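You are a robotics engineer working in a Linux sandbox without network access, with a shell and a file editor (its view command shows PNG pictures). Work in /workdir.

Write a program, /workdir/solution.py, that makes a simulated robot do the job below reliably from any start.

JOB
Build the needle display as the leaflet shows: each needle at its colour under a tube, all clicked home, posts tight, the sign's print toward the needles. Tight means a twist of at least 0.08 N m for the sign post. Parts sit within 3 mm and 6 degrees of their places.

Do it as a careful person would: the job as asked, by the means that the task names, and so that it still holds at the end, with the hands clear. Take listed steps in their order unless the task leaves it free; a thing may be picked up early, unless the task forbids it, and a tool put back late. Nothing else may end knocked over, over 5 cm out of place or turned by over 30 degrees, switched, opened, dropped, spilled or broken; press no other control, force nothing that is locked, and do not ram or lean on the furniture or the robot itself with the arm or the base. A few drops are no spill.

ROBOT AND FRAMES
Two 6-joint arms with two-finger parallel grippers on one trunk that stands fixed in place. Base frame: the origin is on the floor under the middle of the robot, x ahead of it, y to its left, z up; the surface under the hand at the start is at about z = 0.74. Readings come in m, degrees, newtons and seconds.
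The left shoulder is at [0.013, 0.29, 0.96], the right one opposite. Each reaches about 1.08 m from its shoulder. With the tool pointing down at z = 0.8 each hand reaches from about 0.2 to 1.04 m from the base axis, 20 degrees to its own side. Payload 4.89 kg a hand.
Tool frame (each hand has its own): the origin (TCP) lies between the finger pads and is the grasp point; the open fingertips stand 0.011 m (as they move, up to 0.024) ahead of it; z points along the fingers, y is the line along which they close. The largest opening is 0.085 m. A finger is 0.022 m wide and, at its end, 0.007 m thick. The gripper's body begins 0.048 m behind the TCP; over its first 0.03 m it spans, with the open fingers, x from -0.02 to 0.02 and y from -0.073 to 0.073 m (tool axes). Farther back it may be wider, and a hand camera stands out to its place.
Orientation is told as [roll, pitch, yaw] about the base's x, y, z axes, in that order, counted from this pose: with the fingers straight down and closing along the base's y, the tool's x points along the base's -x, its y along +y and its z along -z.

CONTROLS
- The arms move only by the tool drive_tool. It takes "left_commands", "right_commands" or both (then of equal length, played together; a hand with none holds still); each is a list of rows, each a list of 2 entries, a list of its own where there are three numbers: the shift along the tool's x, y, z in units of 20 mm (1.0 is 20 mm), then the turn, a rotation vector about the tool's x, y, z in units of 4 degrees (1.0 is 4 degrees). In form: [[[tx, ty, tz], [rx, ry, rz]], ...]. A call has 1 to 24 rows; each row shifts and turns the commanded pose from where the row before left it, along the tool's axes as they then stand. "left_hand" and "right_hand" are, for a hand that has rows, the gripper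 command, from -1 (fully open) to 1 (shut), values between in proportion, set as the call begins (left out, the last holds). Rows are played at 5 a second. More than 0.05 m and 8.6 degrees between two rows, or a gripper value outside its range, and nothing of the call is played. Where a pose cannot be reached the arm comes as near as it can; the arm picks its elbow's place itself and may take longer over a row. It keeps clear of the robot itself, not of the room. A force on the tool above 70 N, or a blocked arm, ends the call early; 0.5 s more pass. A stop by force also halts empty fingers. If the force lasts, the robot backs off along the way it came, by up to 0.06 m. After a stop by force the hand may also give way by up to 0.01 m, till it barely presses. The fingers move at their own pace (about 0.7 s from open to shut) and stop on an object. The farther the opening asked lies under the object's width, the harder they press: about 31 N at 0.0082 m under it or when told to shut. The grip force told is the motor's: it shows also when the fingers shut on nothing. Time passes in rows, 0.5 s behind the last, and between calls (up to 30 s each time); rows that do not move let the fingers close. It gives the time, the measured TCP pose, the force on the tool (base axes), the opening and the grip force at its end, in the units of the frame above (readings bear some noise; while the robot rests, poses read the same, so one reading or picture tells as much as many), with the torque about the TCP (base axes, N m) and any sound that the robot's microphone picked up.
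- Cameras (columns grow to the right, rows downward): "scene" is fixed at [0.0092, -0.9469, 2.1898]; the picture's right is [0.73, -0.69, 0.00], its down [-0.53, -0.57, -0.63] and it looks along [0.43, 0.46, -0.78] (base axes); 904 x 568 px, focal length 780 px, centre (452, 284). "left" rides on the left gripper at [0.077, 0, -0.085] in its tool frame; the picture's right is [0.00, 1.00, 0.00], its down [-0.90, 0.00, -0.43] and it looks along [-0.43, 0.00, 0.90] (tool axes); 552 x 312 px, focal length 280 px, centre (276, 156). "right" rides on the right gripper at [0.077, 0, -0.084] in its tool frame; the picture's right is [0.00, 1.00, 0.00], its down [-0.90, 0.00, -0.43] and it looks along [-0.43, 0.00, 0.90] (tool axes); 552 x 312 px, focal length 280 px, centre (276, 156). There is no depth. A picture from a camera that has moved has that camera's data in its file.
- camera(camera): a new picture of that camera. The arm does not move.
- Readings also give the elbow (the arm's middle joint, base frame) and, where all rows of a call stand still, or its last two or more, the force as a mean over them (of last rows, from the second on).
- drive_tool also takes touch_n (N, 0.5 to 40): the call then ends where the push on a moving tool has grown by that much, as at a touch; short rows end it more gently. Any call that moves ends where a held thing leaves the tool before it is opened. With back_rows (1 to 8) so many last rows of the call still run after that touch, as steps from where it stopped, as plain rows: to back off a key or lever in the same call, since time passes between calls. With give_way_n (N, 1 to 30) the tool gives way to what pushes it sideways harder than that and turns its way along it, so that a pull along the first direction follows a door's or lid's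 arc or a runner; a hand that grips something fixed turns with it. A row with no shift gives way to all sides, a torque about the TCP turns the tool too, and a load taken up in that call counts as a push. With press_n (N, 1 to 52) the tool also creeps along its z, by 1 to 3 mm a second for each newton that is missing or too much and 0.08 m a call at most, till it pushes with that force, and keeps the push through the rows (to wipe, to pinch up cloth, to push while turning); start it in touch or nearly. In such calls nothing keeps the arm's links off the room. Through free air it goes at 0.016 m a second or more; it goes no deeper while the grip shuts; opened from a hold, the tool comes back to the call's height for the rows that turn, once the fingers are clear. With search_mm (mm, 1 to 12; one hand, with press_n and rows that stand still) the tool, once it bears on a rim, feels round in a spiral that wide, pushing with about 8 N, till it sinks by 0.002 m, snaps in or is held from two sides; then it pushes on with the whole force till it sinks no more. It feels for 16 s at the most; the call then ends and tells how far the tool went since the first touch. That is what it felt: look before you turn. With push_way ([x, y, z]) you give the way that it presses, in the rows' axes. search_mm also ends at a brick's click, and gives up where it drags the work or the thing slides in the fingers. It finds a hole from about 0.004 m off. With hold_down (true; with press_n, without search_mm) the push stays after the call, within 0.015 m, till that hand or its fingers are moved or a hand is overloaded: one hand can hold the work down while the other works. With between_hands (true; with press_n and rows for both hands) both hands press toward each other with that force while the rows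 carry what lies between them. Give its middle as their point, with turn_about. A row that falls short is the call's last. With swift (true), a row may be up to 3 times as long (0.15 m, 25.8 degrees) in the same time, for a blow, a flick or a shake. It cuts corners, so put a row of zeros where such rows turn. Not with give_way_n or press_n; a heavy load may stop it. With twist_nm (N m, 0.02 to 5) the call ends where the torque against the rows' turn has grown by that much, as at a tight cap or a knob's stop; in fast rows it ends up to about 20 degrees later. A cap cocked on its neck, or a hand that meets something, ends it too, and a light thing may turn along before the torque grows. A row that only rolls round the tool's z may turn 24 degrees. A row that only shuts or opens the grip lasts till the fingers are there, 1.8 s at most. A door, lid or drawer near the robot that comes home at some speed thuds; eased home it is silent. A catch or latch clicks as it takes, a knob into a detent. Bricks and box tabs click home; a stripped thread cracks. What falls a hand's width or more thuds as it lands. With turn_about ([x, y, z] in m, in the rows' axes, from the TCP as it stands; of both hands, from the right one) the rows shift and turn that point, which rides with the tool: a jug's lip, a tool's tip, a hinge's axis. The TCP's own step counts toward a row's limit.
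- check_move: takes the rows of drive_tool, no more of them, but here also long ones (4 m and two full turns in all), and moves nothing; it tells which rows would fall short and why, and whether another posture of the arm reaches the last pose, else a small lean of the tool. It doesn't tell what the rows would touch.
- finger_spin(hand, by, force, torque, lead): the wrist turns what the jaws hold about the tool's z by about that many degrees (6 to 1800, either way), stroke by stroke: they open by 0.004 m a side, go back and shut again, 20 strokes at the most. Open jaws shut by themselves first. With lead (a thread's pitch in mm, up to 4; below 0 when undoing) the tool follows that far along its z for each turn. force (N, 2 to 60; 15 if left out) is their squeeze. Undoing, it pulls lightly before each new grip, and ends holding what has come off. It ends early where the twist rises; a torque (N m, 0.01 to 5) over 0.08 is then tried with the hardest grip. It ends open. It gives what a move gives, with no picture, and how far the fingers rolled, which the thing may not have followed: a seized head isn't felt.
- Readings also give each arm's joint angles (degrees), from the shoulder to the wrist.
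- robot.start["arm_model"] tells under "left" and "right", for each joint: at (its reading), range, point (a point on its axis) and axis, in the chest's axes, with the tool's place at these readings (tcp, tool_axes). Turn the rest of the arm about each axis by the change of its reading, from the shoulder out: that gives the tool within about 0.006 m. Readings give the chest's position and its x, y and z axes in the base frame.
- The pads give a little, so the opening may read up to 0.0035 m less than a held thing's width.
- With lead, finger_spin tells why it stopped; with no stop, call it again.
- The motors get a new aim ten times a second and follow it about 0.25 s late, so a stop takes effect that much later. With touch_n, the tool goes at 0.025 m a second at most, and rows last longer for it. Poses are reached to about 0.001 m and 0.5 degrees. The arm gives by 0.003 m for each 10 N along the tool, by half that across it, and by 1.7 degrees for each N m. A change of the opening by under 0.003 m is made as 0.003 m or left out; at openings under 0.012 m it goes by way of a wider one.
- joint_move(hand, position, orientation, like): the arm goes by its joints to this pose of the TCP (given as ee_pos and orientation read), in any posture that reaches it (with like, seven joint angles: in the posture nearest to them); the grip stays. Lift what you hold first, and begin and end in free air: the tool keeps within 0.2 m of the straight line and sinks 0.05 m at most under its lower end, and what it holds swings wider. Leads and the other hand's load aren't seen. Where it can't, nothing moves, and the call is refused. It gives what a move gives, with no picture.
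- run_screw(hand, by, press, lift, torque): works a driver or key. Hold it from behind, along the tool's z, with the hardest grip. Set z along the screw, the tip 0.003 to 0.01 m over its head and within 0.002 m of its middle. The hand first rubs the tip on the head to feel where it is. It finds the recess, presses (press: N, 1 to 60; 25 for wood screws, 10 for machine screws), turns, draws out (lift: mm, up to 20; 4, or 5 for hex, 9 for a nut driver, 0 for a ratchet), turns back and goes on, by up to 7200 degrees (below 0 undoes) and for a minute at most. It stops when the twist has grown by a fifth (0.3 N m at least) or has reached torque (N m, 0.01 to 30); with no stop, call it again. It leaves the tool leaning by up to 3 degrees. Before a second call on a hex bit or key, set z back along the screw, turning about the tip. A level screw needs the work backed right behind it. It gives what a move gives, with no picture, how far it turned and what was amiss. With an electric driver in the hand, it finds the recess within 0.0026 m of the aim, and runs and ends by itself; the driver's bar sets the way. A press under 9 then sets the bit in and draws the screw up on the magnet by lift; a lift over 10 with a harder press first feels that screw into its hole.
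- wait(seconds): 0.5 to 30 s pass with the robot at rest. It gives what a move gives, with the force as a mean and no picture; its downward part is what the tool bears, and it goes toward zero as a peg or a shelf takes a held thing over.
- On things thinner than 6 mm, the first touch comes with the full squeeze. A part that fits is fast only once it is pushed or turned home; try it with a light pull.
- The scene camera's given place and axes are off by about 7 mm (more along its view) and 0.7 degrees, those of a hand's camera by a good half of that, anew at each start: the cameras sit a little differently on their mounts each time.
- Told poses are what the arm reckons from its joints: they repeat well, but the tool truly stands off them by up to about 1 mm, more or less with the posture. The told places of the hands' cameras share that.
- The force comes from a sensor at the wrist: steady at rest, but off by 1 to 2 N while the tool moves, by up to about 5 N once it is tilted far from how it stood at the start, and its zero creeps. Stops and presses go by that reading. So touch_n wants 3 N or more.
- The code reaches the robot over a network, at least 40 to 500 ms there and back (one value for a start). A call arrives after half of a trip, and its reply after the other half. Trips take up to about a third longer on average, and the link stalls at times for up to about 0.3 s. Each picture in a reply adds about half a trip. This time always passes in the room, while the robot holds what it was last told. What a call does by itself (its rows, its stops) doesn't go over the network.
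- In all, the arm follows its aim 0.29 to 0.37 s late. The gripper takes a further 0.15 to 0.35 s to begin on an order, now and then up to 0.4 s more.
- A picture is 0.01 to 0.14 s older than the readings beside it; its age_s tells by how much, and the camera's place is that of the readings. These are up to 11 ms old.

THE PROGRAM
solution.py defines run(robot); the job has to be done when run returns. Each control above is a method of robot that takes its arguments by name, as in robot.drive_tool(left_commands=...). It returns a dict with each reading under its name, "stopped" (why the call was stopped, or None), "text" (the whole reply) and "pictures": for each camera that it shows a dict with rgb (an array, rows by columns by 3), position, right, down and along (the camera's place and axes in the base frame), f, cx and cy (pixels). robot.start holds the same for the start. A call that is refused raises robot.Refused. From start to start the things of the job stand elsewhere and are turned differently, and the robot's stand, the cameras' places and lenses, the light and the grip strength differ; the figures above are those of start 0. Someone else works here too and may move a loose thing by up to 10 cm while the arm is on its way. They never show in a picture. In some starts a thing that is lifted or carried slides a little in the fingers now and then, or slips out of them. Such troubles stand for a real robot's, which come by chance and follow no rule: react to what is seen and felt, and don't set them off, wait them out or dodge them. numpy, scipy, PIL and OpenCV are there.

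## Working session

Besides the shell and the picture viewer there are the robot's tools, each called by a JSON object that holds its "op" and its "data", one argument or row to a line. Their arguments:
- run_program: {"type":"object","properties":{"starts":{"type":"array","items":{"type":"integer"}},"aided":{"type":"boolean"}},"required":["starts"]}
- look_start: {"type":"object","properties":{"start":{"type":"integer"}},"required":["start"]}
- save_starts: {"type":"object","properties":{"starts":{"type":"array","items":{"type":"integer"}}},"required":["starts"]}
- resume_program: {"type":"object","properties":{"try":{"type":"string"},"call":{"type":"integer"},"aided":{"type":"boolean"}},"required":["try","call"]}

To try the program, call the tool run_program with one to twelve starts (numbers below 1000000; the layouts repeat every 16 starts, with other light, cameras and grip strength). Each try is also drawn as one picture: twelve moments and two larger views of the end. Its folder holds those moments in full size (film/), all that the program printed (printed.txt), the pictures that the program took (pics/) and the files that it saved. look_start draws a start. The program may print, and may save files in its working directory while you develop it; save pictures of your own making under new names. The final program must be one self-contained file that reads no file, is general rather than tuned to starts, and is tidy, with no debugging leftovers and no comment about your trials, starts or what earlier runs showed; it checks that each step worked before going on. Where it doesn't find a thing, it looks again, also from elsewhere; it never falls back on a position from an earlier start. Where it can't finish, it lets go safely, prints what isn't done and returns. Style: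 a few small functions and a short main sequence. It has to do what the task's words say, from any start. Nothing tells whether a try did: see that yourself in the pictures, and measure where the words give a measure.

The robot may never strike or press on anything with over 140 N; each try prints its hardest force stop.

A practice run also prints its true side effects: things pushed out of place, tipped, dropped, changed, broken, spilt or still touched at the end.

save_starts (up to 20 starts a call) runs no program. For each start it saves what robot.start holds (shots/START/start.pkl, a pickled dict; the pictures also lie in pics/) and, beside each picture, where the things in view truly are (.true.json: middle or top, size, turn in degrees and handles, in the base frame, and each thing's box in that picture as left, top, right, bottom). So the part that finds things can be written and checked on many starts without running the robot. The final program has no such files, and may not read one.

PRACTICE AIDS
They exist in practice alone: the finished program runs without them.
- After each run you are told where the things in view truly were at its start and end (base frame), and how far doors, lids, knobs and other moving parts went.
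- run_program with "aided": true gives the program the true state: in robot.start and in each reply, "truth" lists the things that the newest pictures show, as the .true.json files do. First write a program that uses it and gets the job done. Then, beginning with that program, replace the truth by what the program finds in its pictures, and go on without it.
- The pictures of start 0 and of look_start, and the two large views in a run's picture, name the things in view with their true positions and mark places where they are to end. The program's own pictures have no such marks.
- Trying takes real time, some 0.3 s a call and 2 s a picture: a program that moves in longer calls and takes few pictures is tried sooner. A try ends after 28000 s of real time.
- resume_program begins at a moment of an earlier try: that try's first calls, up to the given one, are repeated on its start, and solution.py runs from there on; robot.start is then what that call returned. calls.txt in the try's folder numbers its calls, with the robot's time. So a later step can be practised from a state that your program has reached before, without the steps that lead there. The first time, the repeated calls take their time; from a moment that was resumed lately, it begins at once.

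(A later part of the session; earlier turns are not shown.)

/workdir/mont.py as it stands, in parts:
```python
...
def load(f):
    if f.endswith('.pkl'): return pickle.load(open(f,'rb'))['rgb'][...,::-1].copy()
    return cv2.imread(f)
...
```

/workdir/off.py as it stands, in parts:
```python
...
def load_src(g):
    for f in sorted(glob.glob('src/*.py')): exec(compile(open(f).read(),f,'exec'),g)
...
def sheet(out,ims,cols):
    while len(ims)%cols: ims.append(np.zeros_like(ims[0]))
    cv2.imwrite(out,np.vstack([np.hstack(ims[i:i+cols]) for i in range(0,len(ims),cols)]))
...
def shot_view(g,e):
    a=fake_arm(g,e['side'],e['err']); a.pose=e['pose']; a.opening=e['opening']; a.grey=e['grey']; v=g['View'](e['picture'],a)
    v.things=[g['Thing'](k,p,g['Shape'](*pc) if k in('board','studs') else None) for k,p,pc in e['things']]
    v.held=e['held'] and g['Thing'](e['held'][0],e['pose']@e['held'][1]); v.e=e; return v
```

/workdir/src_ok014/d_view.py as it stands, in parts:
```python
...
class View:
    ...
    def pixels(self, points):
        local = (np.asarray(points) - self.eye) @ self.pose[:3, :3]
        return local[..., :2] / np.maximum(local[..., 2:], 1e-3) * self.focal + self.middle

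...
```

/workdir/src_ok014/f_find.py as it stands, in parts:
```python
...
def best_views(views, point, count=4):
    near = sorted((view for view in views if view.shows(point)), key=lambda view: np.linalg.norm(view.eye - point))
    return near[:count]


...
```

{"op": "run_program", "data": {
  "starts": [32,34,37,40,41,45],
  "aided": true
}}

```text
start 32: the program ran to its end; ended at 1396 s after 622 calls; force stops 0; side effects: none; picture: runs/015_start32/film.png
truly, at the start (base frame, m): header sign middle [0.705, -0.053, 0.757], turned -76.0 degrees; white sample needle middle [0.84, 0.243, 0.779], turned -83.0 degrees; pink sample needle middle [0.787, 0.214, 0.779], turned -83.0 degrees; yellow sample needle middle [0.845, 0.198, 0.779], turned -83.0 degrees; green sample needle middle [0.776, 0.304, 0.779], turned -83.0 degrees; blue sample needle middle [0.792, 0.17, 0.779], turned -83.0 degrees; purple sample needle middle [0.781, 0.259, 0.779], turned -83.0 degrees; orange sample needle middle [0.835, 0.288, 0.779], turned -83.0 degrees; cover tube middle [0.677, -0.341, 0.752], turned -166.0 degrees; cover tube middle [0.634, -0.391, 0.752], turned -15.0 degrees; cover tube middle [0.689, -0.477, 0.752], turned 179.0 degrees; cover tube middle [0.663, -0.512, 0.752], turned 179.0 degrees; cover tube middle [0.782, -0.288, 0.752], turned 46.0 degrees; cover tube middle [0.799, -0.387, 0.764], turned 99.0 degrees; cover tube middle [0.796, -0.495, 0.764], turned -120.0 degrees; sign post middle [0.954, -0.354, 0.805], turned -69.0 degrees
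truly, at the end (base frame, m): header sign middle [0.878, -0.1, 0.876], turned -90.0 degrees; white sample needle middle [0.836, 0.026, 0.799], turned -88.0 degrees; pink sample needle middle [0.836, -0.016, 0.799], turned -99.0 degrees; yellow sample needle middle [0.836, -0.058, 0.799], turned -133.0 degrees; green sample needle middle [0.836, -0.1, 0.799], turned -106.0 degrees; blue sample needle middle [0.836, -0.142, 0.799], turned -133.0 degrees; purple sample needle middle [0.836, -0.184, 0.799], turned -53.0 degrees; orange sample needle middle [0.836, -0.226, 0.799], turned -101.0 degrees; cover tube middle [0.836, -0.058, 0.802], turned -71.0 degrees; cover tube middle [0.836, -0.016, 0.802], turned -120.0 degrees; cover tube middle [0.836, -0.184, 0.802], turned 166.0 degrees; cover tube middle [0.836, -0.142, 0.802], turned -105.0 degrees; cover tube middle [0.836, -0.226, 0.802], turned -45.0 degrees; cover tube middle [0.836, -0.1, 0.802], turned -90.0 degrees; cover tube middle [0.836, 0.026, 0.802], turned -167.0 degrees; sign post middle [0.878, 0.058, 0.815], turned -53.0 degrees
Not done: []
cpu 138

start 34: the program ran to its end; ended at 1243 s after 580 calls; force stops 0; side effects: none; picture: runs/015_start34/film.png
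truly, at the start (base frame, m): header sign middle [0.708, 0.022, 0.757], turned -78.0 degrees; white sample needle middle [0.903, 0.401, 0.779], turned -70.0 degrees; pink sample needle middle [0.859, 0.36, 0.779], turned -70.0 degrees; yellow sample needle middle [0.919, 0.358, 0.779], turned -70.0 degrees; green sample needle middle [0.827, 0.445, 0.779], turned -70.0 degrees; blue sample needle middle [0.874, 0.318, 0.779], turned -70.0 degrees; purple sample needle middle [0.843, 0.402, 0.779], turned -70.0 degrees; orange sample needle middle [0.888, 0.443, 0.779], turned -70.0 degrees; cover tube middle [0.724, -0.164, 0.752], turned 103.0 degrees; cover tube middle [0.721, -0.2, 0.752], turned -61.0 degrees; cover tube middle [0.782, -0.288, 0.789], turned -90.0 degrees; cover tube middle [0.708, -0.319, 0.752], turned -34.0 degrees; cover tube middle [0.836, -0.16, 0.762], turned -14.0 degrees; cover tube middle [0.904, -0.242, 0.761], turned 158.0 degrees; cover tube middle [0.887, -0.289, 0.752], turned 0.0 degrees; sign post middle [0.95, -0.22, 0.805], turned -90.0 degrees
truly, at the end (base frame, m): header sign middle [0.708, 0.022, 0.757], turned -78.0 degrees; white sample needle middle [0.904, 0.402, 0.779], turned -70.0 degrees; pink sample needle middle [0.859, 0.362, 0.779], turned -70.0 degrees; yellow sample needle middle [0.919, 0.36, 0.779], turned -70.0 degrees; green sample needle middle [0.828, 0.446, 0.779], turned -70.0 degrees; blue sample needle middle [0.92, 0.297, 0.746], turned -55.0 degrees; purple sample needle middle [0.886, -0.034, 0.799], turned -39.0 degrees; orange sample needle middle [0.886, -0.076, 0.799], turned -96.0 degrees; cover tube middle [0.724, -0.164, 0.752], turned 103.0 degrees; cover tube middle [0.721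, -0.2, 0.752], turned -61.0 degrees; cover tube middle [0.782, -0.288, 0.789], turned -90.0 degrees; cover tube middle [0.708, -0.319, 0.752], turned -34.0 degrees; cover tube middle [0.835, -0.16, 0.761], turned 10.0 degrees; cover tube middle [0.904, -0.242, 0.761], turned 158.0 degrees; cover tube middle [0.887, -0.289, 0.752], turned 0.0 degrees; sign post middle [0.95, -0.22, 0.805], turned -90.0 degrees
Starting over from a new look round: it slipped out of the fingers
Starting over from a new look round: the fingers cannot get at it
Starting over from a new look round: no free way for the arm
Starting over from a new look round: no free way for the arm
Starting over from a new look round: the fingers cannot get at it
Starting over from a new look round: the fingers cannot get at it
Starting over from a new look round: the fingers cannot get at it
Starting over from a new look round: the fingers cannot get at it
Starting over from a new look round: the fingers cannot get at it
Starting over from a new look round: the fingers cannot get at it
Starting over from a new look round: the fingers cannot get at it
Starting over from a new look round: the fingers cannot get at it
Not done: ['blue needle', 'green needle', 'yellow needle', 'pink needle', 'white needle', 'white tube', 'pink tube', 'yellow tube', 'green tube', 'blue tube', 'purple tube', 'orange tube', 'left post', 'right post', 'sign']
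cpu 329

start 37: the program ran to its end; ended at 1508 s after 656 calls; force stops 0; side effects: none; picture: runs/015_start37/film.png
truly, at the start (base frame, m): header sign middle [0.668, 0.134, 0.757], turned -75.0 degrees; white sample needle middle [0.898, 0.334, 0.779], turned -61.0 degrees; pink sample needle middle [0.86, 0.287, 0.779], turned -61.0 degrees; yellow sample needle middle [0.92, 0.295, 0.779], turned -61.0 degrees; green sample needle middle [0.817, 0.366, 0.779], turned -61.0 degrees; blue sample needle middle [0.882, 0.248, 0.779], turned -61.0 degrees; purple sample needle middle [0.838, 0.327, 0.779], turned -61.0 degrees; orange sample needle middle [0.876, 0.373, 0.779], turned -61.0 degrees; cover tube middle [0.744, -0.202, 0.752], turned 75.0 degrees; cover tube middle [0.64, -0.269, 0.752], turned -1.0 degrees; cover tube middle [0.655, -0.325, 0.752], turned 106.0 degrees; cover tube middle [0.654, -0.383, 0.752], turned -163.0 degrees; cover tube middle [0.755, -0.163, 0.752], turned 49.0 degrees; cover tube middle [0.818, -0.342, 0.789], turned -99.0 degrees; cover tube middle [0.79, -0.387, 0.764], turned -27.0 degrees; sign post middle [0.915, -0.307, 0.805], turned -102.0 degrees
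truly, at the end (base frame, m): header sign middle [0.668, 0.134, 0.757], turned -75.0 degrees; white sample needle middle [0.897, 0.334, 0.779], turned -61.0 degrees; pink sample needle middle [0.86, 0.287, 0.779], turned -61.0 degrees; yellow sample needle middle [0.919, 0.295, 0.779], turned -61.0 degrees; green sample needle middle [0.815, 0.365, 0.779], turned -61.0 degrees; blue sample needle middle [0.776, 0.043, 0.746], turned -119.0 degrees; purple sample needle middle [0.836, -0.084, 0.799], turned -57.0 degrees; orange sample needle middle [0.836, -0.126, 0.799], turned -95.0 degrees; cover tube middle [0.744, -0.202, 0.752], turned 75.0 degrees; cover tube middle [0.64, -0.269, 0.752], turned -1.0 degrees; cover tube middle [0.655, -0.325, 0.752], turned 106.0 degrees; cover tube middle [0.654, -0.383, 0.752], turned -163.0 degrees; cover tube middle [0.755, -0.163, 0.752], turned 49.0 degrees; cover tube middle [0.818, -0.342, 0.789], turned -99.0 degrees; cover tube middle [0.79, -0.387, 0.764], turned -27.0 degrees; sign post middle [0.915, -0.307, 0.805], turned -102.0 degrees
Starting over from a new look round: it slipped out of the fingers
Starting over from a new look round: the fingers cannot get at it
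Starting over from a new look round: the fingers met something on their way down
Starting over from a new look round: the fingers cannot get at it
Starting over from a new look round: it is not to be seen
Starting over from a new look round: the fingers cannot get at it
Starting over from a new look round: the fingers met something on their way down
Starting over from a new look round: the fingers cannot get at it
Starting over from a new look round: the fingers cannot get at it
Starting over from a new look round: it is not where it was
Starting over from a new look round: the fingers met something on their way down
Starting over from a new look round: the fingers cannot get at it
Not done: ['blue needle', 'green needle', 'yellow needle', 'pink needle', 'white needle', 'white tube', 'pink tube', 'yellow tube', 'green tube', 'blue tube', 'purple tube', 'orange tube', 'left post', 'right post', 'sign']
cpu 394

start 40: the program ran to its end; ended at 1938 s after 793 calls; force stops 0; side effects: none; picture: runs/015_start40/film.png
truly, at the start (base frame, m): header sign middle [0.735, -0.01, 0.757], turned 92.0 degrees; white sample needle middle [0.935, 0.283, 0.779], turned -87.0 degrees; pink sample needle middle [0.88, 0.258, 0.779], turned -87.0 degrees; yellow sample needle middle [0.937, 0.238, 0.779], turned -87.0 degrees; green sample needle middle [0.876, 0.348, 0.779], turned -87.0 degrees; blue sample needle middle [0.882, 0.213, 0.779], turned -87.0 degrees; purple sample needle middle [0.878, 0.303, 0.779], turned -87.0 degrees; orange sample needle middle [0.933, 0.328, 0.779], turned -87.0 degrees; cover tube middle [0.737, -0.248, 0.752], turned -49.0 degrees; cover tube middle [0.691, -0.328, 0.752], turned -72.0 degrees; cover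 tube middle [0.701, -0.447, 0.752], turned 26.0 degrees; cover tube middle [0.746, -0.521, 0.752], turned -58.0 degrees; cover tube middle [0.83, -0.302, 0.764], turned -42.0 degrees; cover tube middle [0.856, -0.367, 0.789], turned -87.0 degrees; cover tube middle [0.87, -0.492, 0.752], turned -105.0 degrees; sign post middle [0.947, -0.275, 0.805], turned -68.0 degrees
truly, at the end (base frame, m): header sign middle [0.927, -0.049, 0.876], turned -90.0 degrees; white sample needle middle [0.884, 0.077, 0.799], turned -104.0 degrees; pink sample needle middle [0.884, 0.035, 0.799], turned -101.0 degrees; yellow sample needle middle [0.884, -0.007, 0.799], turned -119.0 degrees; green sample needle middle [0.885, -0.049, 0.799], turned -103.0 degrees; blue sample needle middle [0.885, -0.091, 0.799], turned -136.0 degrees; purple sample needle middle [0.885, -0.133, 0.799], turned -118.0 degrees; orange sample needle middle [0.885, -0.175, 0.799], turned -102.0 degrees; cover tube middle [0.885, -0.049, 0.802], turned 123.0 degrees; cover tube middle [0.884, 0.035, 0.802], turned -98.0 degrees; cover tube middle [0.885, -0.091, 0.802], turned -103.0 degrees; cover tube middle [0.884, -0.007, 0.802], turned -102.0 degrees; cover tube middle [0.885, -0.133, 0.802], turned -118.0 degrees; cover tube middle [0.884, 0.077, 0.802], turned -73.0 degrees; cover tube middle [0.885, -0.175, 0.802], turned 121.0 degrees; sign post middle [0.925, 0.109, 0.815], turned -31.0 degrees
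Starting over from a new look round: a pose is out of reach
Starting over from a new look round: the arm did not get through: None
Starting over from a new look round: no way to look at a place
Starting over from a new look round: no way to look at a place
Not done: []
cpu 138

start 41: the program ran to its end; ended at 1289 s after 587 calls; force stops 0; side effects: none; picture: runs/015_start41/film.png
truly, at the start (base frame, m): header sign middle [0.642, 0.091, 0.757], turned 85.0 degrees; white sample needle middle [0.768, 0.383, 0.779], turned -95.0 degrees; pink sample needle middle [0.71, 0.365, 0.779], turned -95.0 degrees; yellow sample needle middle [0.764, 0.338, 0.779], turned -95.0 degrees; green sample needle middle [0.718, 0.455, 0.779], turned -95.0 degrees; blue sample needle middle [0.707, 0.32, 0.779], turned -95.0 degrees; purple sample needle middle [0.714, 0.41, 0.779], turned -95.0 degrees; orange sample needle middle [0.772, 0.427, 0.779], turned -95.0 degrees; cover tube middle [0.72, -0.119, 0.752], turned -84.0 degrees; cover tube middle [0.756, -0.293, 0.789], turned -60.0 degrees; cover tube middle [0.778, -0.332, 0.789], turned -60.0 degrees; cover tube middle [0.668, -0.307, 0.752], turned 79.0 degrees; cover tube middle [0.817, -0.168, 0.752], turned 4.0 degrees; cover tube middle [0.872, -0.261, 0.76], turned 108.0 degrees; cover tube middle [0.824, -0.357, 0.764], turned 8.0 degrees; sign post middle [0.89, -0.189, 0.805], turned -60.0 degrees
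truly, at the end (base frame, m): header sign middle [0.642, 0.091, 0.757], turned 85.0 degrees; white sample needle middle [0.768, 0.382, 0.779], turned -95.0 degrees; pink sample needle middle [0.71, 0.364, 0.779], turned -95.0 degrees; yellow sample needle middle [0.764, 0.337, 0.779], turned -95.0 degrees; green sample needle middle [0.718, 0.454, 0.779], turned -95.0 degrees; blue sample needle middle [0.706, 0.32, 0.779], turned -95.0 degrees; purple sample needle middle [0.764, 0.371, 0.758], turned 47.0 degrees; orange sample needle middle [0.835, -0.077, 0.799], turned -102.0 degrees; cover tube middle [0.72, -0.119, 0.752], turned -84.0 degrees; cover tube middle [0.756, -0.293, 0.789], turned -60.0 degrees; cover tube middle [0.778, -0.332, 0.789], turned -60.0 degrees; cover tube middle [0.668, -0.307, 0.752], turned 79.0 degrees; cover tube middle [0.817, -0.168, 0.752], turned 4.0 degrees; cover tube middle [0.872, -0.261, 0.76], turned 108.0 degrees; cover tube middle [0.824, -0.357, 0.764], turned 8.0 degrees; sign post middle [0.89, -0.189, 0.805], turned -60.0 degrees
Starting over from a new look round: the views of the base do not agree
Starting over from a new look round: it slipped out of the fingers
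Starting over from a new look round: the fingers cannot get at it
Starting over from a new look round: the fingers cannot get at it
Starting over from a new look round: the fingers cannot get at it
Starting over from a new look round: the fingers cannot get at it
Starting over from a new look round: the fingers cannot get at it
Starting over from a new look round: the fingers cannot get at it
Starting over from a new look round: the fingers cannot get at it
Starting over from a new look round: the fingers cannot get at it
Starting over from a new look round: the fingers cannot get at it
Starting over from a new look round: the fingers cannot get at it
Not done: ['purple needle', 'blue needle', 'green needle', 'yellow needle', 'pink needle', 'white needle', 'white tube', 'pink tube', 'yellow tube', 'green tube', 'blue tube', 'purple tube', 'orange tube', 'left post', 'right post', 'sign']
cpu 372

start 45: the program ran to its end; ended at 2496 s after 1050 calls; force stops 0; side effects: none; picture: runs/015_start45/film.png
truly, at the start (base frame, m): header sign middle [0.665, 0.033, 0.757], turned -76.0 degrees; white sample needle middle [0.867, 0.371, 0.779], turned -85.0 degrees; pink sample needle middle [0.813, 0.344, 0.779], turned -85.0 degrees; yellow sample needle middle [0.871, 0.326, 0.779], turned -85.0 degrees; green sample needle middle [0.805, 0.434, 0.779], turned -85.0 degrees; blue sample needle middle [0.817, 0.299, 0.779], turned -85.0 degrees; purple sample needle middle [0.809, 0.389, 0.779], turned -85.0 degrees; orange sample needle middle [0.863, 0.416, 0.779], turned -85.0 degrees; cover tube middle [0.627, -0.214, 0.752], turned 125.0 degrees; cover tube middle [0.619, -0.274, 0.752], turned 71.0 degrees; cover tube middle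 [0.677, -0.298, 0.752], turned -97.0 degrees; cover tube middle [0.711, -0.464, 0.752], turned 140.0 degrees; cover tube middle [0.832, -0.331, 0.789], turned -91.0 degrees; cover tube middle [0.831, -0.376, 0.789], turned -91.0 degrees; cover tube middle [0.83, -0.448, 0.764], turned 82.0 degrees; sign post middle [0.924, -0.303, 0.805], turned -60.0 degrees
truly, at the end (base frame, m): header sign middle [0.876, -0.001, 0.876], turned -91.0 degrees; white sample needle middle [0.835, 0.125, 0.799], turned -33.0 degrees; pink sample needle middle [0.835, 0.083, 0.799], turned -95.0 degrees; yellow sample needle middle [0.835, 0.041, 0.799], turned -118.0 degrees; green sample needle middle [0.834, -0.001, 0.799], turned -120.0 degrees; blue sample needle middle [0.834, -0.043, 0.799], turned -133.0 degrees; purple sample needle middle [0.834, -0.085, 0.799], turned 174.0 degrees; orange sample needle middle [0.833, -0.127, 0.799], turned -100.0 degrees; cover tube middle [0.835, 0.041, 0.803], turned -121.0 degrees; cover tube middle [0.834, -0.001, 0.802], turned -120.0 degrees; cover tube middle [0.834, -0.085, 0.802], turned -117.0 degrees; cover tube middle [0.834, -0.043, 0.802], turned 105.0 degrees; cover tube middle [0.835, 0.125, 0.802], turned 1.0 degrees; cover tube middle [0.835, 0.083, 0.802], turned -31.0 degrees; cover tube middle [0.833, -0.127, 0.802], turned 78.0 degrees; sign post middle [0.877, 0.157, 0.815], turned -31.0 degrees
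Starting over from a new look round: it slipped out of the fingers
Starting over from a new look round: the fingers met something on their way down
Starting over from a new look round: it is not to be seen
Starting over from a new look round: it is not to be seen
Starting over from a new look round: the fingers cannot get at it
Starting over from a new look round: the fingers cannot get at it
Starting over from a new look round: it is not to be seen
Starting over from a new look round: the fingers cannot get at it
Starting over from a new look round: it slipped out of the fingers
Not done: []
cpu 309
```

```bash
cd /workdir; for s in 32 34 37 40 41 45; do echo == $s; grep -h "held\|!!\|slid\|left the\|thud" runs/015_start$s/log.txt | cut -c1-170 | sed 's/base moved//' | head -40; done
```

```text
== 32
   [-1.1,-0.3] yaw -0.01 held err [-1.1,0.5,0.2] tilt 5/5
   [-0.0,-0.2] yaw -0.04 held err [0.3,-0.3,0.1] tilt 5/5
   [0.3,0.3] yaw -0.09 held err [0.1,-0.8,0.1] tilt 5/5
   [0.0,-0.4] yaw -0.07 held err [-0.2,-0.4,0.0] tilt 5/5
   [-0.3,0.2] yaw -0.05 held err [-0.6,0.5,0.5] tilt 5/5
   [0.0,-0.3] yaw -0.05 held err [0.1,-0.3,0.2] tilt 5/5
   [0.1,-0.0] yaw -0.13 held err [-0.8,0.1,-0.1] tilt 5/5
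   [0.2,1.1] yaw -0.01 held err [-0.6,-0.3,0.4] tilt 32/32
   [-0.0,-0.0] yaw 0.00 held err [-0.6,-0.1,-0.5] tilt 42/42
   [0.2,0.3] yaw -0.04 held err [-0.6,-1.1,-0.9] tilt 28/28
   [-0.1,-0.4] yaw -0.04 held err [-0.3,-0.8,0.1] tilt 42/41
   [0.0,0.1] yaw 0.01 held err [-0.5,-0.5,0.2] tilt 42/42
   [0.1,-0.1] yaw 0.02 held err [0.4,-0.7,0.6] tilt 28/28
   [0.1,0.1] yaw 0.03 held err [-1.0,-0.1,-0.7] tilt 42/43
   [-0.3,0.4] yaw -0.08 held err [0.1,-0.5,0.5] tilt 5/5
   [0.4,0.8] yaw -0.08 held (no truth)
   [-0.5,0.1] yaw -0.14 held err [1.9,-0.6,0.2] tilt 10/10
== 34
   [0.9,-0.5] yaw -0.10 held err [-0.7,-1.1,-0.3] tilt 5/5
   [0.1,-0.1] yaw -0.15 held err [-0.6,-0.9,0.2] tilt 5/5
   #116 l t244 ('grip', None) off [22.3,181.0,-17.1] 17.4deg F [0.0,1.1,-1.4] T [-0.17,-0.06,-0.03] gap 0.0 row 6: the held thing left the tool
  !! #116 travel it slipped out of the fingers
  !! #116 look_at it slipped out of the fingers
  !! #116 find_base it slipped out of the fingers
  !! #116 insert it slipped out of the fingers
  !! #116 bring it slipped out of the fingers
  !! #162 choose the fingers cannot get at it
  !! #162 bring the fingers cannot get at it
  !! #185 travel no free way for the arm
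  !! #185 look_at no free way for the arm
  !! #185 survey no free way for the arm
  !! #204 travel no free way for the arm
  !! #204 look_at no free way for the arm
  !! #204 survey no free way for the arm
  !! #248 choose the fingers cannot get at it
  !! #248 bring the fingers cannot get at it
  !! #298 choose the fingers cannot get at it
  !! #298 bring the fingers cannot get at it
  !! #344 choose the fingers cannot get at it
  !! #344 bring the fingers cannot get at it
  !! #390 choose the fingers cannot get at it
  !! #390 bring the fingers cannot get at it
  !! #436 choose the fingers cannot get at it
  !! #436 bring the fingers cannot get at it
  !! #482 choose the fingers cannot get at it
  !! #482 bring the fingers cannot get at it
  !! #528 choose the fingers cannot get at it
  !! #528 bring the fingers cannot get at it
  !! #574 choose the fingers cannot get at it
  !! #574 bring the fingers cannot get at it
== 37
   [0.8,-1.5] yaw 0.03 held err [-0.5,0.6,-0.5] tilt 5/5
   [0.1,0.2] yaw -0.05 held err [0.4,-0.7,-0.1] tilt 4/5
   #111 l t251 ('grip', None) off [2.6,3.0,1.4] 0.2deg F [-0.1,-0.1,0.8] T [0.02,0.01,0.01] gap 0.0 row 11: the held thing left the tool heard: thud
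  !! #111 travel it slipped out of the fingers
  !! #111 look_at it slipped out of the fingers
  !! #111 find_base it slipped out of the fingers
  !! #111 insert it slipped out of the fingers
  !! #111 bring it slipped out of the fingers
  !! #157 choose the fingers cannot get at it
  !! #157 bring the fingers cannot get at it
  !! #212 pick_up the fingers met something on their way down
  !! #212 bring the fingers met something on their way down
  !! #258 choose the fingers cannot get at it
  !! #258 bring the fingers cannot get at it
  !! #304 choose it is not to be seen
  !! #304 bring it is not to be seen
  !! #350 choose the fingers cannot get at it
  !! #350 bring the fingers cannot get at it
  !! #406 pick_up the fingers met something on their way down
  !! #406 bring the fingers met something on their way down
  !! #452 choose the fingers cannot get at it
  !! #452 bring the fingers cannot get at it
  !! #498 choose the fingers cannot get at it
  !! #498 bring the fingers cannot get at it
  !! #548 look_closely it is not where it was
  !! #548 bring it is not where it was
  !! #604 pick_up the fingers met something on their way down
  !! #604 bring the fingers met something on their way down
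  !! #650 choose the fingers cannot get at it
  !! #650 bring the fingers cannot get at it
== 40
   [-2.4,-2.1] yaw -0.02 held err [-1.9,-1.3,0.3] tilt 15/15
   [-0.3,0.8] yaw -0.09 held err [-0.5,-0.4,-0.7] tilt 5/5
   [0.0,0.2] yaw -0.09 held err [-0.6,-1.5,0.2] tilt 5/5
   [-0.1,0.2] yaw -0.08 held err [-0.6,0.1,-0.2] tilt 5/6
   [-0.1,0.0] yaw -0.09 held err [-0.3,-0.9,-0.2] tilt 5/5
   [0.4,0.0] yaw -0.07 held err [-0.3,-1.2,-0.1] tilt 5/5
   [-0.2,0.1] yaw -0.08 held err [-0.7,-0.6,-0.1] tilt 5/5
   [2.4,1.4] yaw 0.04 held err [1.4,0.2,-0.6] tilt 5/5
  !! #240 travel a pose is out of reach
  !! #240 insert a pose is out of reach
  !! #240 bring a pose is out of reach
   [0.1,0.2] yaw 0.04 held err [0.9,1.1,-0.4] tilt 15/15
   [-0.2,-0.1] yaw 0.08 held err [-0.7,0.1,-1.0] tilt 42/42
   [0.1,-0.2] yaw 0.07 held err [-0.6,0.5,-1.2] tilt 42/42
   [0.1,-0.0] yaw 0.06 held err [-1.5,0.4,-1.2] tilt 42/42
   [0.0,0.1] yaw 0.04 held err [-1.4,0.3,-0.8] tilt 42/42
   [-0.1,-0.1] yaw 0.06 held err [0.1,0.8,-0.3] tilt 28/27
   [0.0,0.1] yaw 0.08 held err [-1.5,0.6,-0.9] tilt 42/42
   [-0.1,0.1] yaw -0.01 held err [0.7,1.2,0.0] tilt 25/25
   [1.9,1.6] yaw 0.43 held (no truth)
   [0.5,-0.2] yaw 0.48 held err [0.6,-0.1,0.8] tilt 45/45
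  !! #655 travel the arm did not get through: None
  !! #655 look_at the arm did not get through: None
  !! #655 inspect the arm did not get through: None
  !! #701 look_at no way to look at a place
  !! #701 inspect no way to look at a place
  !! #724 look_at no way to look at a place
  !! #724 survey no way to look at a place
== 41
  !! #26 survey the views of the base do not agree
   [-1.0,-1.5] yaw -0.00 held err [-0.1,0.7,-0.0] tilt 5/5
   #122 l t271 ('grip', None) off [0.4,0.2,-0.3] 0.2deg F [0.7,1.0,-0.5] T [-0.13,0.08,-0.04] gap 0.0 row 5: the held thing left the tool
  !! #122 pick_up it slipped out of the fingers
  !! #122 bring it slipped out of the fingers
  !! #167 choose the fingers cannot get at it
  !! #167 bring the fingers cannot get at it
  !! #213 choose the fingers cannot get at it
  !! #213 bring the fingers cannot get at it
  !! #259 choose the fingers cannot get at it
  !! #259 bring the fingers cannot get at it
  !! #305 choose the fingers cannot get at it
  !! #305 bring the fingers cannot get at it
  !! #351 choose the fingers cannot get at it
  !! #351 bring the fingers cannot get at it
  !! #397 choose the fingers cannot get at it
  !! #397 bring the fingers cannot get at it
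  !! #443 choose the fingers cannot get at it
  !! #443 bring the fingers cannot get at it
  !! #489 choose the fingers cannot get at it
  !! #489 bring the fingers cannot get at it
  !! #535 choose the fingers cannot get at it
  !! #535 bring the fingers cannot get at it
  !! #581 choose the fingers cannot get at it
  !! #581 bring the fingers cannot get at it
== 45
   [1.6,0.4] yaw 0.07 held err [0.5,-0.3,-0.1] tilt 5/5
   [-0.8,0.2] yaw -0.24 held err [0.0,-0.4,0.5] tilt 5/5
   [-0.2,0.0] yaw -0.38 held err [0.6,0.1,-0.6] tilt 5/5
   [-0.1,0.4] yaw -0.35 held err [-0.3,0.7,0.4] tilt 5/5
   [0.1,-0.2] yaw -0.36 held err [0.1,-0.4,-0.6] tilt 5/5
   [0.1,-0.1] yaw -0.37 held err [-0.4,-0.1,-0.1] tilt 5/4
   #197 l t447 ('grip', None) off [18.2,46.9,-4.6] 0.9deg F [0.3,0.0,-0.6] T [0.0,0.05,0.0] gap 0.0 row 9: the held thing left the tool
  !! #197 travel it slipped out of the fingers
  !! #197 look_at it slipped out of the fingers
  !! #197 find_base it slipped out of the fingers
  !! #197 insert it slipped out of the fingers
  !! #197 bring it slipped out of the fingers
  !! #252 pick_up the fingers met something on their way down
  !! #252 bring the fingers met something on their way down
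  !! #297 choose it is not to be seen
  !! #297 bring it is not to be seen
  !! #343 choose it is not to be seen
  !! #343 bring it is not to be seen
  !! #389 choose the fingers cannot get at it
  !! #389 bring the fingers cannot get at it
  !! #435 choose the fingers cannot get at it
  !! #435 bring the fingers cannot get at it
  !! #481 choose it is not to be seen
  !! #481 bring it is not to be seen
  !! #527 choose the fingers cannot get at it
  !! #527 bring the fingers cannot get at it
   [2.0,0.4] yaw -0.40 held err [0.7,0.3,-0.7] tilt 28/29
   [-1.7,0.2] yaw -0.49 held err [-1.5,-0.1,0.7] tilt 5/5
   [-0.1,-0.1] yaw -0.48 held err [-0.8,0.6,-0.0] tilt 5/5
   [-0.1,-0.1] yaw -0.46 held err [0.1,0.2,-1.4] tilt 28/28
   [-0.0,-0.1] yaw -0.37 held err [-0.9,-0.2,-2.0] tilt 27/27
   [0.2,-0.0] yaw -0.37 held err [-0.5,0.5,-0.2] tilt 28/28
   [1.2,-1.2] yaw 0.06 held err [0.3,-0.5,-1.0] tilt 28/28
   #791 r t1805 ('grip', None) off [74.8,-106.4,7.3] 12.0deg F [0.1,1.0,-1.3] T [-0.14,-0.01,0.01] gap 0.0 row 5: the held thing left the tool heard: thud
  !! #791 travel it slipped out of the fingers
  !! #791 lay_down it slipped out of the fingers
  !! #791 bring it slipped out of the fingers
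   [-0.1,-0.1] yaw 0.08 held err [-0.4,-0.2,-1.4] tilt 28/29
   [0.1,0.3] yaw 0.06 held err [-1.7,-0.1,0.8] tilt 15/15
   [-1.2,-0.1] yaw 0.11 held (no truth)
```

```bash
cd /workdir && export OMP_NUM_THREADS=1 && for s in 34 37 41 45; do echo == $s; grep -v "('grip'" runs/015_start$s/log.txt | awk '/slipped/{f=1} f' | grep -v "bring\|!!.*look_at\|insert\|find_base" | cut -c1-180 | head -34; done
```

```text
== 34
  !! #116 travel it slipped out of the fingers
   #118 l t250 {'touch_n': 15} off [0.2,-0.2,0.5] 0.0deg F [-0.7,1.3,-1.6] T [-0.17,-0.17,-0.06] gap 6.0 
   #120 r t251 {'touch_n': 15} off [0.0,0.0,0.0] 0.0deg F [0.6,0.1,-0.6] T [-0.01,0.1,-0.02] gap 85.2 
#162 survey si70 tu64 tu64 tu64 tu63 tu62 tu57 tu57 po48 po47 bl42 gr43 ye48 pi43 wh41 [862.7,50.3]
  !! #162 choose the fingers cannot get at it
   #164 l t350 {'touch_n': 15} off [0.4,0.1,0.0] 0.0deg F [-0.4,1.0,-1.5] T [-0.14,-0.15,-0.06] gap 85.2 
   #166 r t352 {'touch_n': 15} off [0.0,0.0,0.0] 0.0deg F [0.7,-0.2,-0.6] T [0.02,0.11,0.0] gap 85.2 
  !! #185 travel no free way for the arm
  !! #185 survey no free way for the arm
   #187 l t387 {'touch_n': 15} off [0.0,0.0,0.0] 0.0deg F [1.0,0.7,-0.4] T [-0.1,0.12,0.02] gap 85.2 
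   #189 r t391 {'touch_n': 15} off [0.2,-0.1,-0.6] 0.0deg F [0.6,-0.2,-3.3] T [0.24,-0.09,0.02] gap 85.2 
  !! #204 travel no free way for the arm
  !! #204 survey no free way for the arm
   #206 l t418 {'touch_n': 15} off [0.0,0.0,0.0] 0.1deg F [0.3,0.9,-0.7] T [-0.13,0.03,0.01] gap 85.2 
   #208 r t420 {'touch_n': 15} off [-0.1,0.3,-0.2] 0.1deg F [1.2,1.0,-1.0] T [-0.16,0.14,-0.06] gap 85.2 
#248 survey si77 tu62 tu61 tu57 tu56 tu56 tu55 tu37 po46 po46 bl36 gr41 ye48 pi45 wh41 [861.9,51.7]
  !! #248 choose the fingers cannot get at it
   #250 l t515 {'touch_n': 15} off [-0.4,-0.1,0.2] 0.0deg F [0.7,0.6,-0.6] T [-0.16,0.08,-0.03] gap 85.2 
   #252 r t517 {'touch_n': 15} off [0.0,0.0,0.0] 0.0deg F [1.0,-0.4,-0.6] T [0.08,0.17,0.01] gap 85.2 
#298 survey si77 tu61 tu58 tu57 tu55 tu53 tu52 po45 po44 bl42 gr44 ye49 pi45 wh41 [863.6,49.8]
  !! #298 choose the fingers cannot get at it
   #300 l t643 {'touch_n': 15} off [0.2,0.1,0.3] 0.0deg F [0.5,1.3,-2.2] T [-0.18,-0.05,-0.07] gap 85.2 
   #302 r t644 {'touch_n': 15} off [0.0,0.0,0.0] 0.0deg F [0.2,0.0,-0.8] T [-0.04,0.06,-0.01] gap 85.2 
#344 survey si70 tu63 tu60 tu60 tu58 tu56 tu55 tu54 po51 po44 bl43 gr42 ye48 pi44 wh39 [862.4,52.9]
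  !! #344 choose the fingers cannot get at it
   #346 l t738 {'touch_n': 15} off [0.1,-0.1,0.4] 0.0deg F [0.3,1.5,-2.1] T [-0.13,-0.05,-0.02] gap 85.2 
   #348 r t740 {'touch_n': 15} off [0.0,0.0,0.0] 0.0deg F [0.8,-0.1,-0.6] T [0.0,0.12,-0.01] gap 85.2 
#390 survey si69 tu66 tu63 tu62 tu61 tu61 tu58 tu49 po48 po47 bl31 gr39 ye48 pi46 wh42 [862.6,50.2]
  !! #390 choose the fingers cannot get at it
   #392 l t838 {'touch_n': 15} off [-0.1,0.2,0.0] 0.0deg F [0.8,0.9,-1.8] T [-0.21,0.03,-0.05] gap 85.2 
   #394 r t840 {'touch_n': 15} off [0.0,0.0,0.0] 0.0deg F [1.2,-0.2,-0.1] T [0.03,0.18,0.0] gap 85.2 
#436 survey si69 tu64 tu64 tu64 tu63 tu62 tu58 tu57 po48 po48 bl42 gr44 ye47 pi44 wh40 [862.6,50.6]
  !! #436 choose the fingers cannot get at it
   #438 l t938 {'touch_n': 15} off [0.2,-0.2,-0.2] 0.0deg F [0.7,1.1,-1.5] T [-0.16,0.0,-0.05] gap 85.2 
== 37
  !! #111 travel it slipped out of the fingers
   #113 l t257 {'touch_n': 15} off [0.0,0.2,0.0] 0.0deg F [0.3,-0.1,-0.2] T [0.02,0.02,0.0] gap 6.0 
   #115 r t259 {'touch_n': 15} off [0.0,0.0,0.0] 0.0deg F [0.0,-0.4,0.2] T [0.03,-0.01,-0.02] gap 85.1 
#157 survey si72 tu67 tu61 tu61 tu58 tu56 tu55 tu49 po50 po45 bl36 gr36 ye51 pi45 wh40 [812.1,1.8]
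  !! #157 choose the fingers cannot get at it
   #159 l t360 {'touch_n': 15} off [0.4,0.3,0.4] 0.0deg F [-0.1,-0.3,-0.1] T [0.04,-0.02,0.01] gap 85.1 
   #161 r t363 {'touch_n': 15} off [0.0,0.0,0.0] 0.0deg F [0.0,0.4,0.7] T [-0.06,-0.03,-0.02] gap 85.1 
#203 survey si73 tu67 tu61 tu60 tu59 tu58 tu54 tu47 po47 po43 bl34 gr43 ye49 pi44 wh42 [813.6,-0.2]
#203 blue y=-42 left DETOUR from [790.0,36.0,746.0] lie lean 65 w 12 merit -4.2
  close 0.33 moved [2.7,-2.0,0.0] 0.9deg err [2.9,-2.6,0.0] tilt 90/91
   #211 l t477 {'touch_n': 4} off [-0.0,0.1,14.5] 0.5deg F [-0.1,-0.2,2.1] T [0.09,0.08,0.04] gap 20.7 row 11: TOUCH
   #212 l t478 {'touch_n': 4} off [-0.3,0.2,14.4] 0.5deg F [-1.0,0.3,1.3] T [0.01,0.02,0.03] gap 20.7 row 2: TOUCH
  !! #212 pick_up the fingers met something on their way down
   #214 l t487 {'touch_n': 15} off [0.0,0.0,-1.1] 0.0deg F [-0.1,0.3,0.0] T [-0.06,-0.04,0.0] gap 26.9 
   #216 r t489 {'touch_n': 15} off [0.0,0.0,0.0] 0.0deg F [0.3,0.0,0.4] T [-0.01,0.04,0.0] gap 85.1 
#258 survey si67 tu63 tu62 tu57 tu56 tu52 tu51 tu45 po50 po47 bl37 gr37 ye42 pi43 wh39 [812.6,1.3]
  !! #258 choose the fingers cannot get at it
   #260 l t592 {'touch_n': 15} off [-0.1,0.3,-0.7] 0.1deg F [0.1,0.5,-0.7] T [-0.1,-0.03,-0.05] gap 85.1 
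   #262 r t594 {'touch_n': 15} off [0.0,0.0,0.0] 0.0deg F [0.3,0.5,0.3] T [-0.06,0.03,-0.02] gap 85.1 
#304 survey si72 tu67 tu61 tu61 tu58 tu56 tu55 tu50 po49 po45 gr34 ye50 pi45 wh40 [812.5,1.8]
  !! #304 choose it is not to be seen
   #306 l t693 {'touch_n': 15} off [-0.5,0.2,0.3] 0.1deg F [0.5,0.1,-0.2] T [0.0,0.03,-0.03] gap 85.1 
   #308 r t695 {'touch_n': 15} off [0.0,0.1,0.0] 0.0deg F [0.1,0.6,-0.1] T [-0.08,0.0,0.0] gap 85.1 
#350 survey si73 tu67 tu61 tu60 tu59 tu57 tu54 tu48 po49 po44 bl34 gr36 ye50 pi44 wh40 [812.4,1.6]
  !! #350 choose the fingers cannot get at it
   #352 l t799 {'touch_n': 15} off [0.1,0.2,0.2] 0.0deg F [-0.2,0.2,0.2] T [-0.03,-0.03,-0.03] gap 85.1 
   #354 r t801 {'touch_n': 15} off [0.0,0.0,0.0] 0.0deg F [0.8,0.8,0.9] T [-0.12,0.08,-0.02] gap 85.1 
#396 survey si72 tu68 tu62 tu60 tu59 tu58 tu55 tu46 po48 po43 bl36 gr43 ye49 pi45 wh42 [813.5,0.2]
#396 blue y=-42 left DETOUR from [791.0,36.0,746.0] lie lean 65 w 12 merit -4.6
  close 0.32 moved [2.4,-2.0,0.0] 1.3deg err [2.9,-2.3,0.0] tilt 90/91
   #405 l t918 {'touch_n': 4} off [-0.1,0.3,14.5] 0.3deg F [-0.6,0.2,1.2] T [0.04,-0.02,0.01] gap 21.2 row 12: TOUCH
   #406 l t920 {'touch_n': 4} off [-0.2,0.3,14.5] 0.2deg F [-0.9,-0.7,0.8] T [0.13,-0.02,0.05] gap 21.2 row 2: TOUCH
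  !! #406 pick_up the fingers met something on their way down
   #408 l t928 {'touch_n': 15} off [-0.1,0.5,-1.3] 0.0deg F [0.1,-0.7,0.3] T [0.11,0.01,0.04] gap 27.1 
== 41
  !! #122 pick_up it slipped out of the fingers
   #124 l t277 {'touch_n': 15} off [-0.3,-0.2,-0.2] 0.0deg F [1.0,0.6,-0.5] T [-0.05,0.14,-0.01] gap 5.9 
   #126 r t279 {'touch_n': 15} off [0.0,0.0,0.0] 0.0deg F [-0.1,0.2,0.4] T [-0.02,-0.05,-0.01] gap 85.1 
#167 survey si63 tu66 tu62 tu60 tu60 tu56 tu47 tu45 po52 po43 pu47 bl28 gr45 ye43 pi44 wh28 [813.0,50.6]
  !! #167 choose the fingers cannot get at it
   #169 l t374 {'touch_n': 15} off [0.1,0.0,-0.2] 0.1deg F [1.1,0.6,-0.4] T [-0.05,0.14,-0.03] gap 85.1 
   #171 r t376 {'touch_n': 15} off [0.0,0.0,0.0] 0.0deg F [0.2,0.0,-0.1] T [0.0,-0.01,0.0] gap 85.1 
#213 survey si62 tu68 tu60 tu59 tu57 tu54 tu47 tu47 po49 po43 pu46 bl35 gr42 ye46 pi42 wh29 [811.4,49.4]
  !! #213 choose the fingers cannot get at it
   #215 l t474 {'touch_n': 15} off [-0.4,0.1,0.3] 0.0deg F [1.1,-0.9,-0.1] T [0.12,0.13,0.0] gap 85.1 
   #217 r t476 {'touch_n': 15} off [0.0,0.0,0.0] 0.0deg F [-0.2,0.0,0.4] T [0.03,-0.06,0.0] gap 85.1 
#259 survey si62 tu68 tu63 tu60 tu60 tu59 tu58 tu51 po51 po45 pu51 bl33 gr49 ye43 pi43 wh25 [813.2,50.1]
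  !! #259 choose the fingers cannot get at it
   #261 l t575 {'touch_n': 15} off [0.1,0.1,0.5] 0.0deg F [1.8,-0.8,-0.4] T [0.1,0.22,0.01] gap 85.1 
   #263 r t577 {'touch_n': 15} off [0.0,0.0,0.0] 0.0deg F [-0.3,0.3,-0.3] T [-0.03,-0.08,-0.02] gap 85.1 
#305 survey si64 tu68 tu63 tu60 tu60 tu59 tu57 tu47 po51 po43 pu52 bl33 gr49 ye45 pi42 wh26 [811.4,48.9]
  !! #305 choose the fingers cannot get at it
   #307 l t672 {'touch_n': 15} off [0.1,0.0,-0.1] 0.0deg F [1.2,-0.6,-0.3] T [0.11,0.13,0.03] gap 85.1 
   #309 r t674 {'touch_n': 15} off [0.0,0.0,0.0] 0.0deg F [-0.3,0.1,0.3] T [0.0,-0.07,-0.02] gap 85.1 
#351 survey si63 tu66 tu61 tu60 tu60 tu57 tu49 tu46 po50 po44 pu47 bl26 gr47 ye44 pi44 wh28 [812.6,50.6]
  !! #351 choose the fingers cannot get at it
   #353 l t774 {'touch_n': 15} off [-0.1,-0.2,0.5] 0.0deg F [1.0,0.3,-0.5] T [-0.02,0.12,-0.01] gap 85.1 
   #355 r t776 {'touch_n': 15} off [0.0,0.0,0.0] 0.0deg F [-0.4,0.4,0.2] T [-0.07,-0.08,-0.03] gap 85.1 
#397 survey si63 tu67 tu59 tu58 tu56 tu53 tu48 tu48 po47 po44 pu47 bl33 gr41 ye45 pi43 wh30 [811.4,49.6]
  !! #397 choose the fingers cannot get at it
   #399 l t878 {'touch_n': 15} off [0.0,0.2,-0.1] 0.0deg F [1.2,-0.6,-0.1] T [0.09,0.15,-0.03] gap 85.1 
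   #401 r t880 {'touch_n': 15} off [0.0,0.0,0.0] 0.0deg F [-0.5,0.3,0.4] T [-0.03,-0.09,0.0] gap 85.1 
#443 survey si63 tu68 tu63 tu60 tu60 tu59 tu57 tu47 po50 po44 pu52 bl33 gr49 ye45 pi43 wh27 [811.4,49.0]
  !! #443 choose the fingers cannot get at it
   #445 l t974 {'touch_n': 15} off [0.2,-0.1,0.4] 0.0deg F [1.5,-0.2,-0.5] T [0.04,0.17,0.0] gap 85.1 
   #447 r t976 {'touch_n': 15} off [0.0,0.0,0.0] 0.0deg F [-0.6,0.9,1.0] T [-0.1,-0.1,-0.04] gap 85.1 
#489 survey si64 tu69 tu63 tu61 tu60 tu59 tu57 tu51 po51 po45 pu52 bl33 gr48 ye44 pi42 wh22 [811.2,49.2]
  !! #489 choose the fingers cannot get at it
   #491 l t1075 {'touch_n': 15} off [0.1,0.1,-0.3] 0.1deg F [1.7,-0.2,-0.5] T [0.06,0.2,0.01] gap 85.1 
== 45
  !! #197 travel it slipped out of the fingers
   #199 l t453 {'touch_n': 15} off [0.0,0.0,0.2] 0.0deg F [-0.4,-0.3,-0.9] T [0.07,-0.06,0.02] gap 6.0 
   #201 r t455 {'touch_n': 15} off [0.0,0.0,0.0] 0.0deg F [-0.2,1.0,-0.7] T [-0.15,-0.02,0.02] gap 85.2 
#243 survey si72 tu69 tu63 tu63 tu62 tu59 tu59 tu57 po43 po37 wh34 [810.3,0.5]
#243 white y=126 left DETOUR from [810.0,128.0,771.0] lie lean 65 w 12 merit -0.1
  close 0.31 moved [2.7,3.2,-4.7] 3.4deg (no truth)
   #252 l t573 {'touch_n': 4} off [-0.0,-0.3,3.2] 0.2deg F [-1.0,-0.4,0.1] T [0.05,0.02,0.01] gap 20.8 row 13: TOUCH
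  !! #252 pick_up the fingers met something on their way down
   #254 l t581 {'touch_n': 15} off [-0.2,0.1,0.0] 0.0deg F [0.1,-0.3,-1.1] T [0.0,0.03,0.0] gap 26.8 
   #256 r t583 {'touch_n': 15} off [0.0,0.0,0.0] 0.0deg F [0.1,0.5,-0.5] T [-0.07,0.0,0.02] gap 85.2 
#297 survey si72 tu64 tu63 tu62 tu57 tu56 tu56 tu50 po46 po45 [809.9,1.7]
  !! #297 choose it is not to be seen
   #299 l t672 {'touch_n': 15} off [-0.1,0.1,0.4] 0.0deg F [-0.1,-0.4,-1.4] T [0.1,-0.02,-0.02] gap 84.8 
   #301 r t674 {'touch_n': 15} off [0.0,0.0,0.0] 0.0deg F [0.4,0.7,-0.8] T [-0.09,0.06,0.01] gap 85.2 
#343 survey si64 tu63 tu63 tu62 tu61 tu59 tu57 tu57 po45 po44 [810.5,-0.1]
  !! #343 choose it is not to be seen
   #345 l t766 {'touch_n': 15} off [0.3,0.3,-0.2] 0.0deg F [-0.3,-0.4,-1.2] T [0.06,-0.06,0.03] gap 84.8 
   #347 r t768 {'touch_n': 15} off [-0.1,-0.1,0.0] 0.0deg F [0.0,0.9,-0.6] T [-0.14,0.02,0.01] gap 85.2 
#389 survey si73 tu69 tu63 tu63 tu62 tu59 tu59 tu57 po44 po37 wh27 [810.3,0.4]
  !! #389 choose the fingers cannot get at it
   #391 l t867 {'touch_n': 15} off [0.2,0.2,-0.6] 0.0deg F [-0.5,-0.8,-0.8] T [0.13,-0.06,0.05] gap 84.8 
   #393 r t869 {'touch_n': 15} off [0.0,-0.1,0.1] 0.0deg F [0.1,0.7,-0.8] T [-0.11,0.03,0.0] gap 85.2 
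#435 survey si72 tu69 tu63 tu63 tu61 tu59 tu59 tu58 po42 po37 wh27 [810.4,0.3]
  !! #435 choose the fingers cannot get at it
   #437 l t969 {'touch_n': 15} off [0.1,0.0,0.0] 0.0deg F [-0.4,-0.4,-0.7] T [0.09,-0.06,0.04] gap 84.8 
   #439 r t972 {'touch_n': 15} off [0.0,0.0,0.0] 0.0deg F [0.1,0.5,-0.3] T [-0.07,0.02,0.03] gap 85.2 
#481 survey si72 tu64 tu62 tu58 tu57 tu57 tu55 tu51 po47 po45 [810.1,2.2]
  !! #481 choose it is not to be seen
   #483 l t1065 {'touch_n': 15} off [0.2,0.0,0.2] 0.1deg F [-1.1,-0.1,-1.1] T [0.09,-0.15,-0.02] gap 84.8 
   #485 r t1068 {'touch_n': 15} off [0.0,0.0,0.0] 0.0deg F [-0.3,0.9,-1.5] T [-0.12,-0.02,0.01] gap 85.2 
#527 survey si64 tu63 tu63 tu62 tu60 tu59 tu58 tu57 po45 po43 wh22 [810.6,-0.0]
  !! #527 choose the fingers cannot get at it
   #529 l t1162 {'touch_n': 15} off [0.2,0.2,-0.1] 0.0deg F [-0.9,-0.4,-1.1] T [0.06,-0.13,0.05] gap 84.8 
   #531 r t1164 {'touch_n': 15} off [0.0,0.0,0.0] 0.0deg F [0.1,0.8,-0.9] T [-0.12,0.01,0.02] gap 85.2 
```

```bash
cd /workdir && export OMP_NUM_THREADS=1 && cat > v1.py <<'EOF'
"""crops around a dropped needle in survey views"""
from off import *
G=globals(); load_src(G)
ims=[]
for s,n0,n1,p in ((34,118,162,[.92,.297,.746]),(37,113,157,[.776,.043,.746]),(41,124,167,[.764,.371,.758]),(45,199,243,None)):
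    S=[e for e in pickle.load(open(f'runs/015_start{s}/shots.pkl','rb')) if n0<=e['n']<=n1]
    if p is None:
        p=[t['centre'] for e in S for t in e['truth'] if 'white' in t['name']][0]; print(p)
    V=best_views([shot_view(G,e) for e in S],np.array(p),4)
    for v in V:
        u=v.pixels(p); im=np.clip(v.rgb*170,0,255).astype(np.uint8)[...,::-1]
        ims.append(cv2.resize(cv2.getRectSubPix(np.ascontiguousarray(im),(150,100),tuple(u)),None,fx=2.5,fy=2.5,interpolation=cv2.INTER_CUBIC))
    ims+= [np.zeros_like(ims[0])]*(4-len(V))
sheet('view/a.png',ims,4)
EOF
python3 v1.py
```

```text
[0.935, 0.227, 0.746]
```

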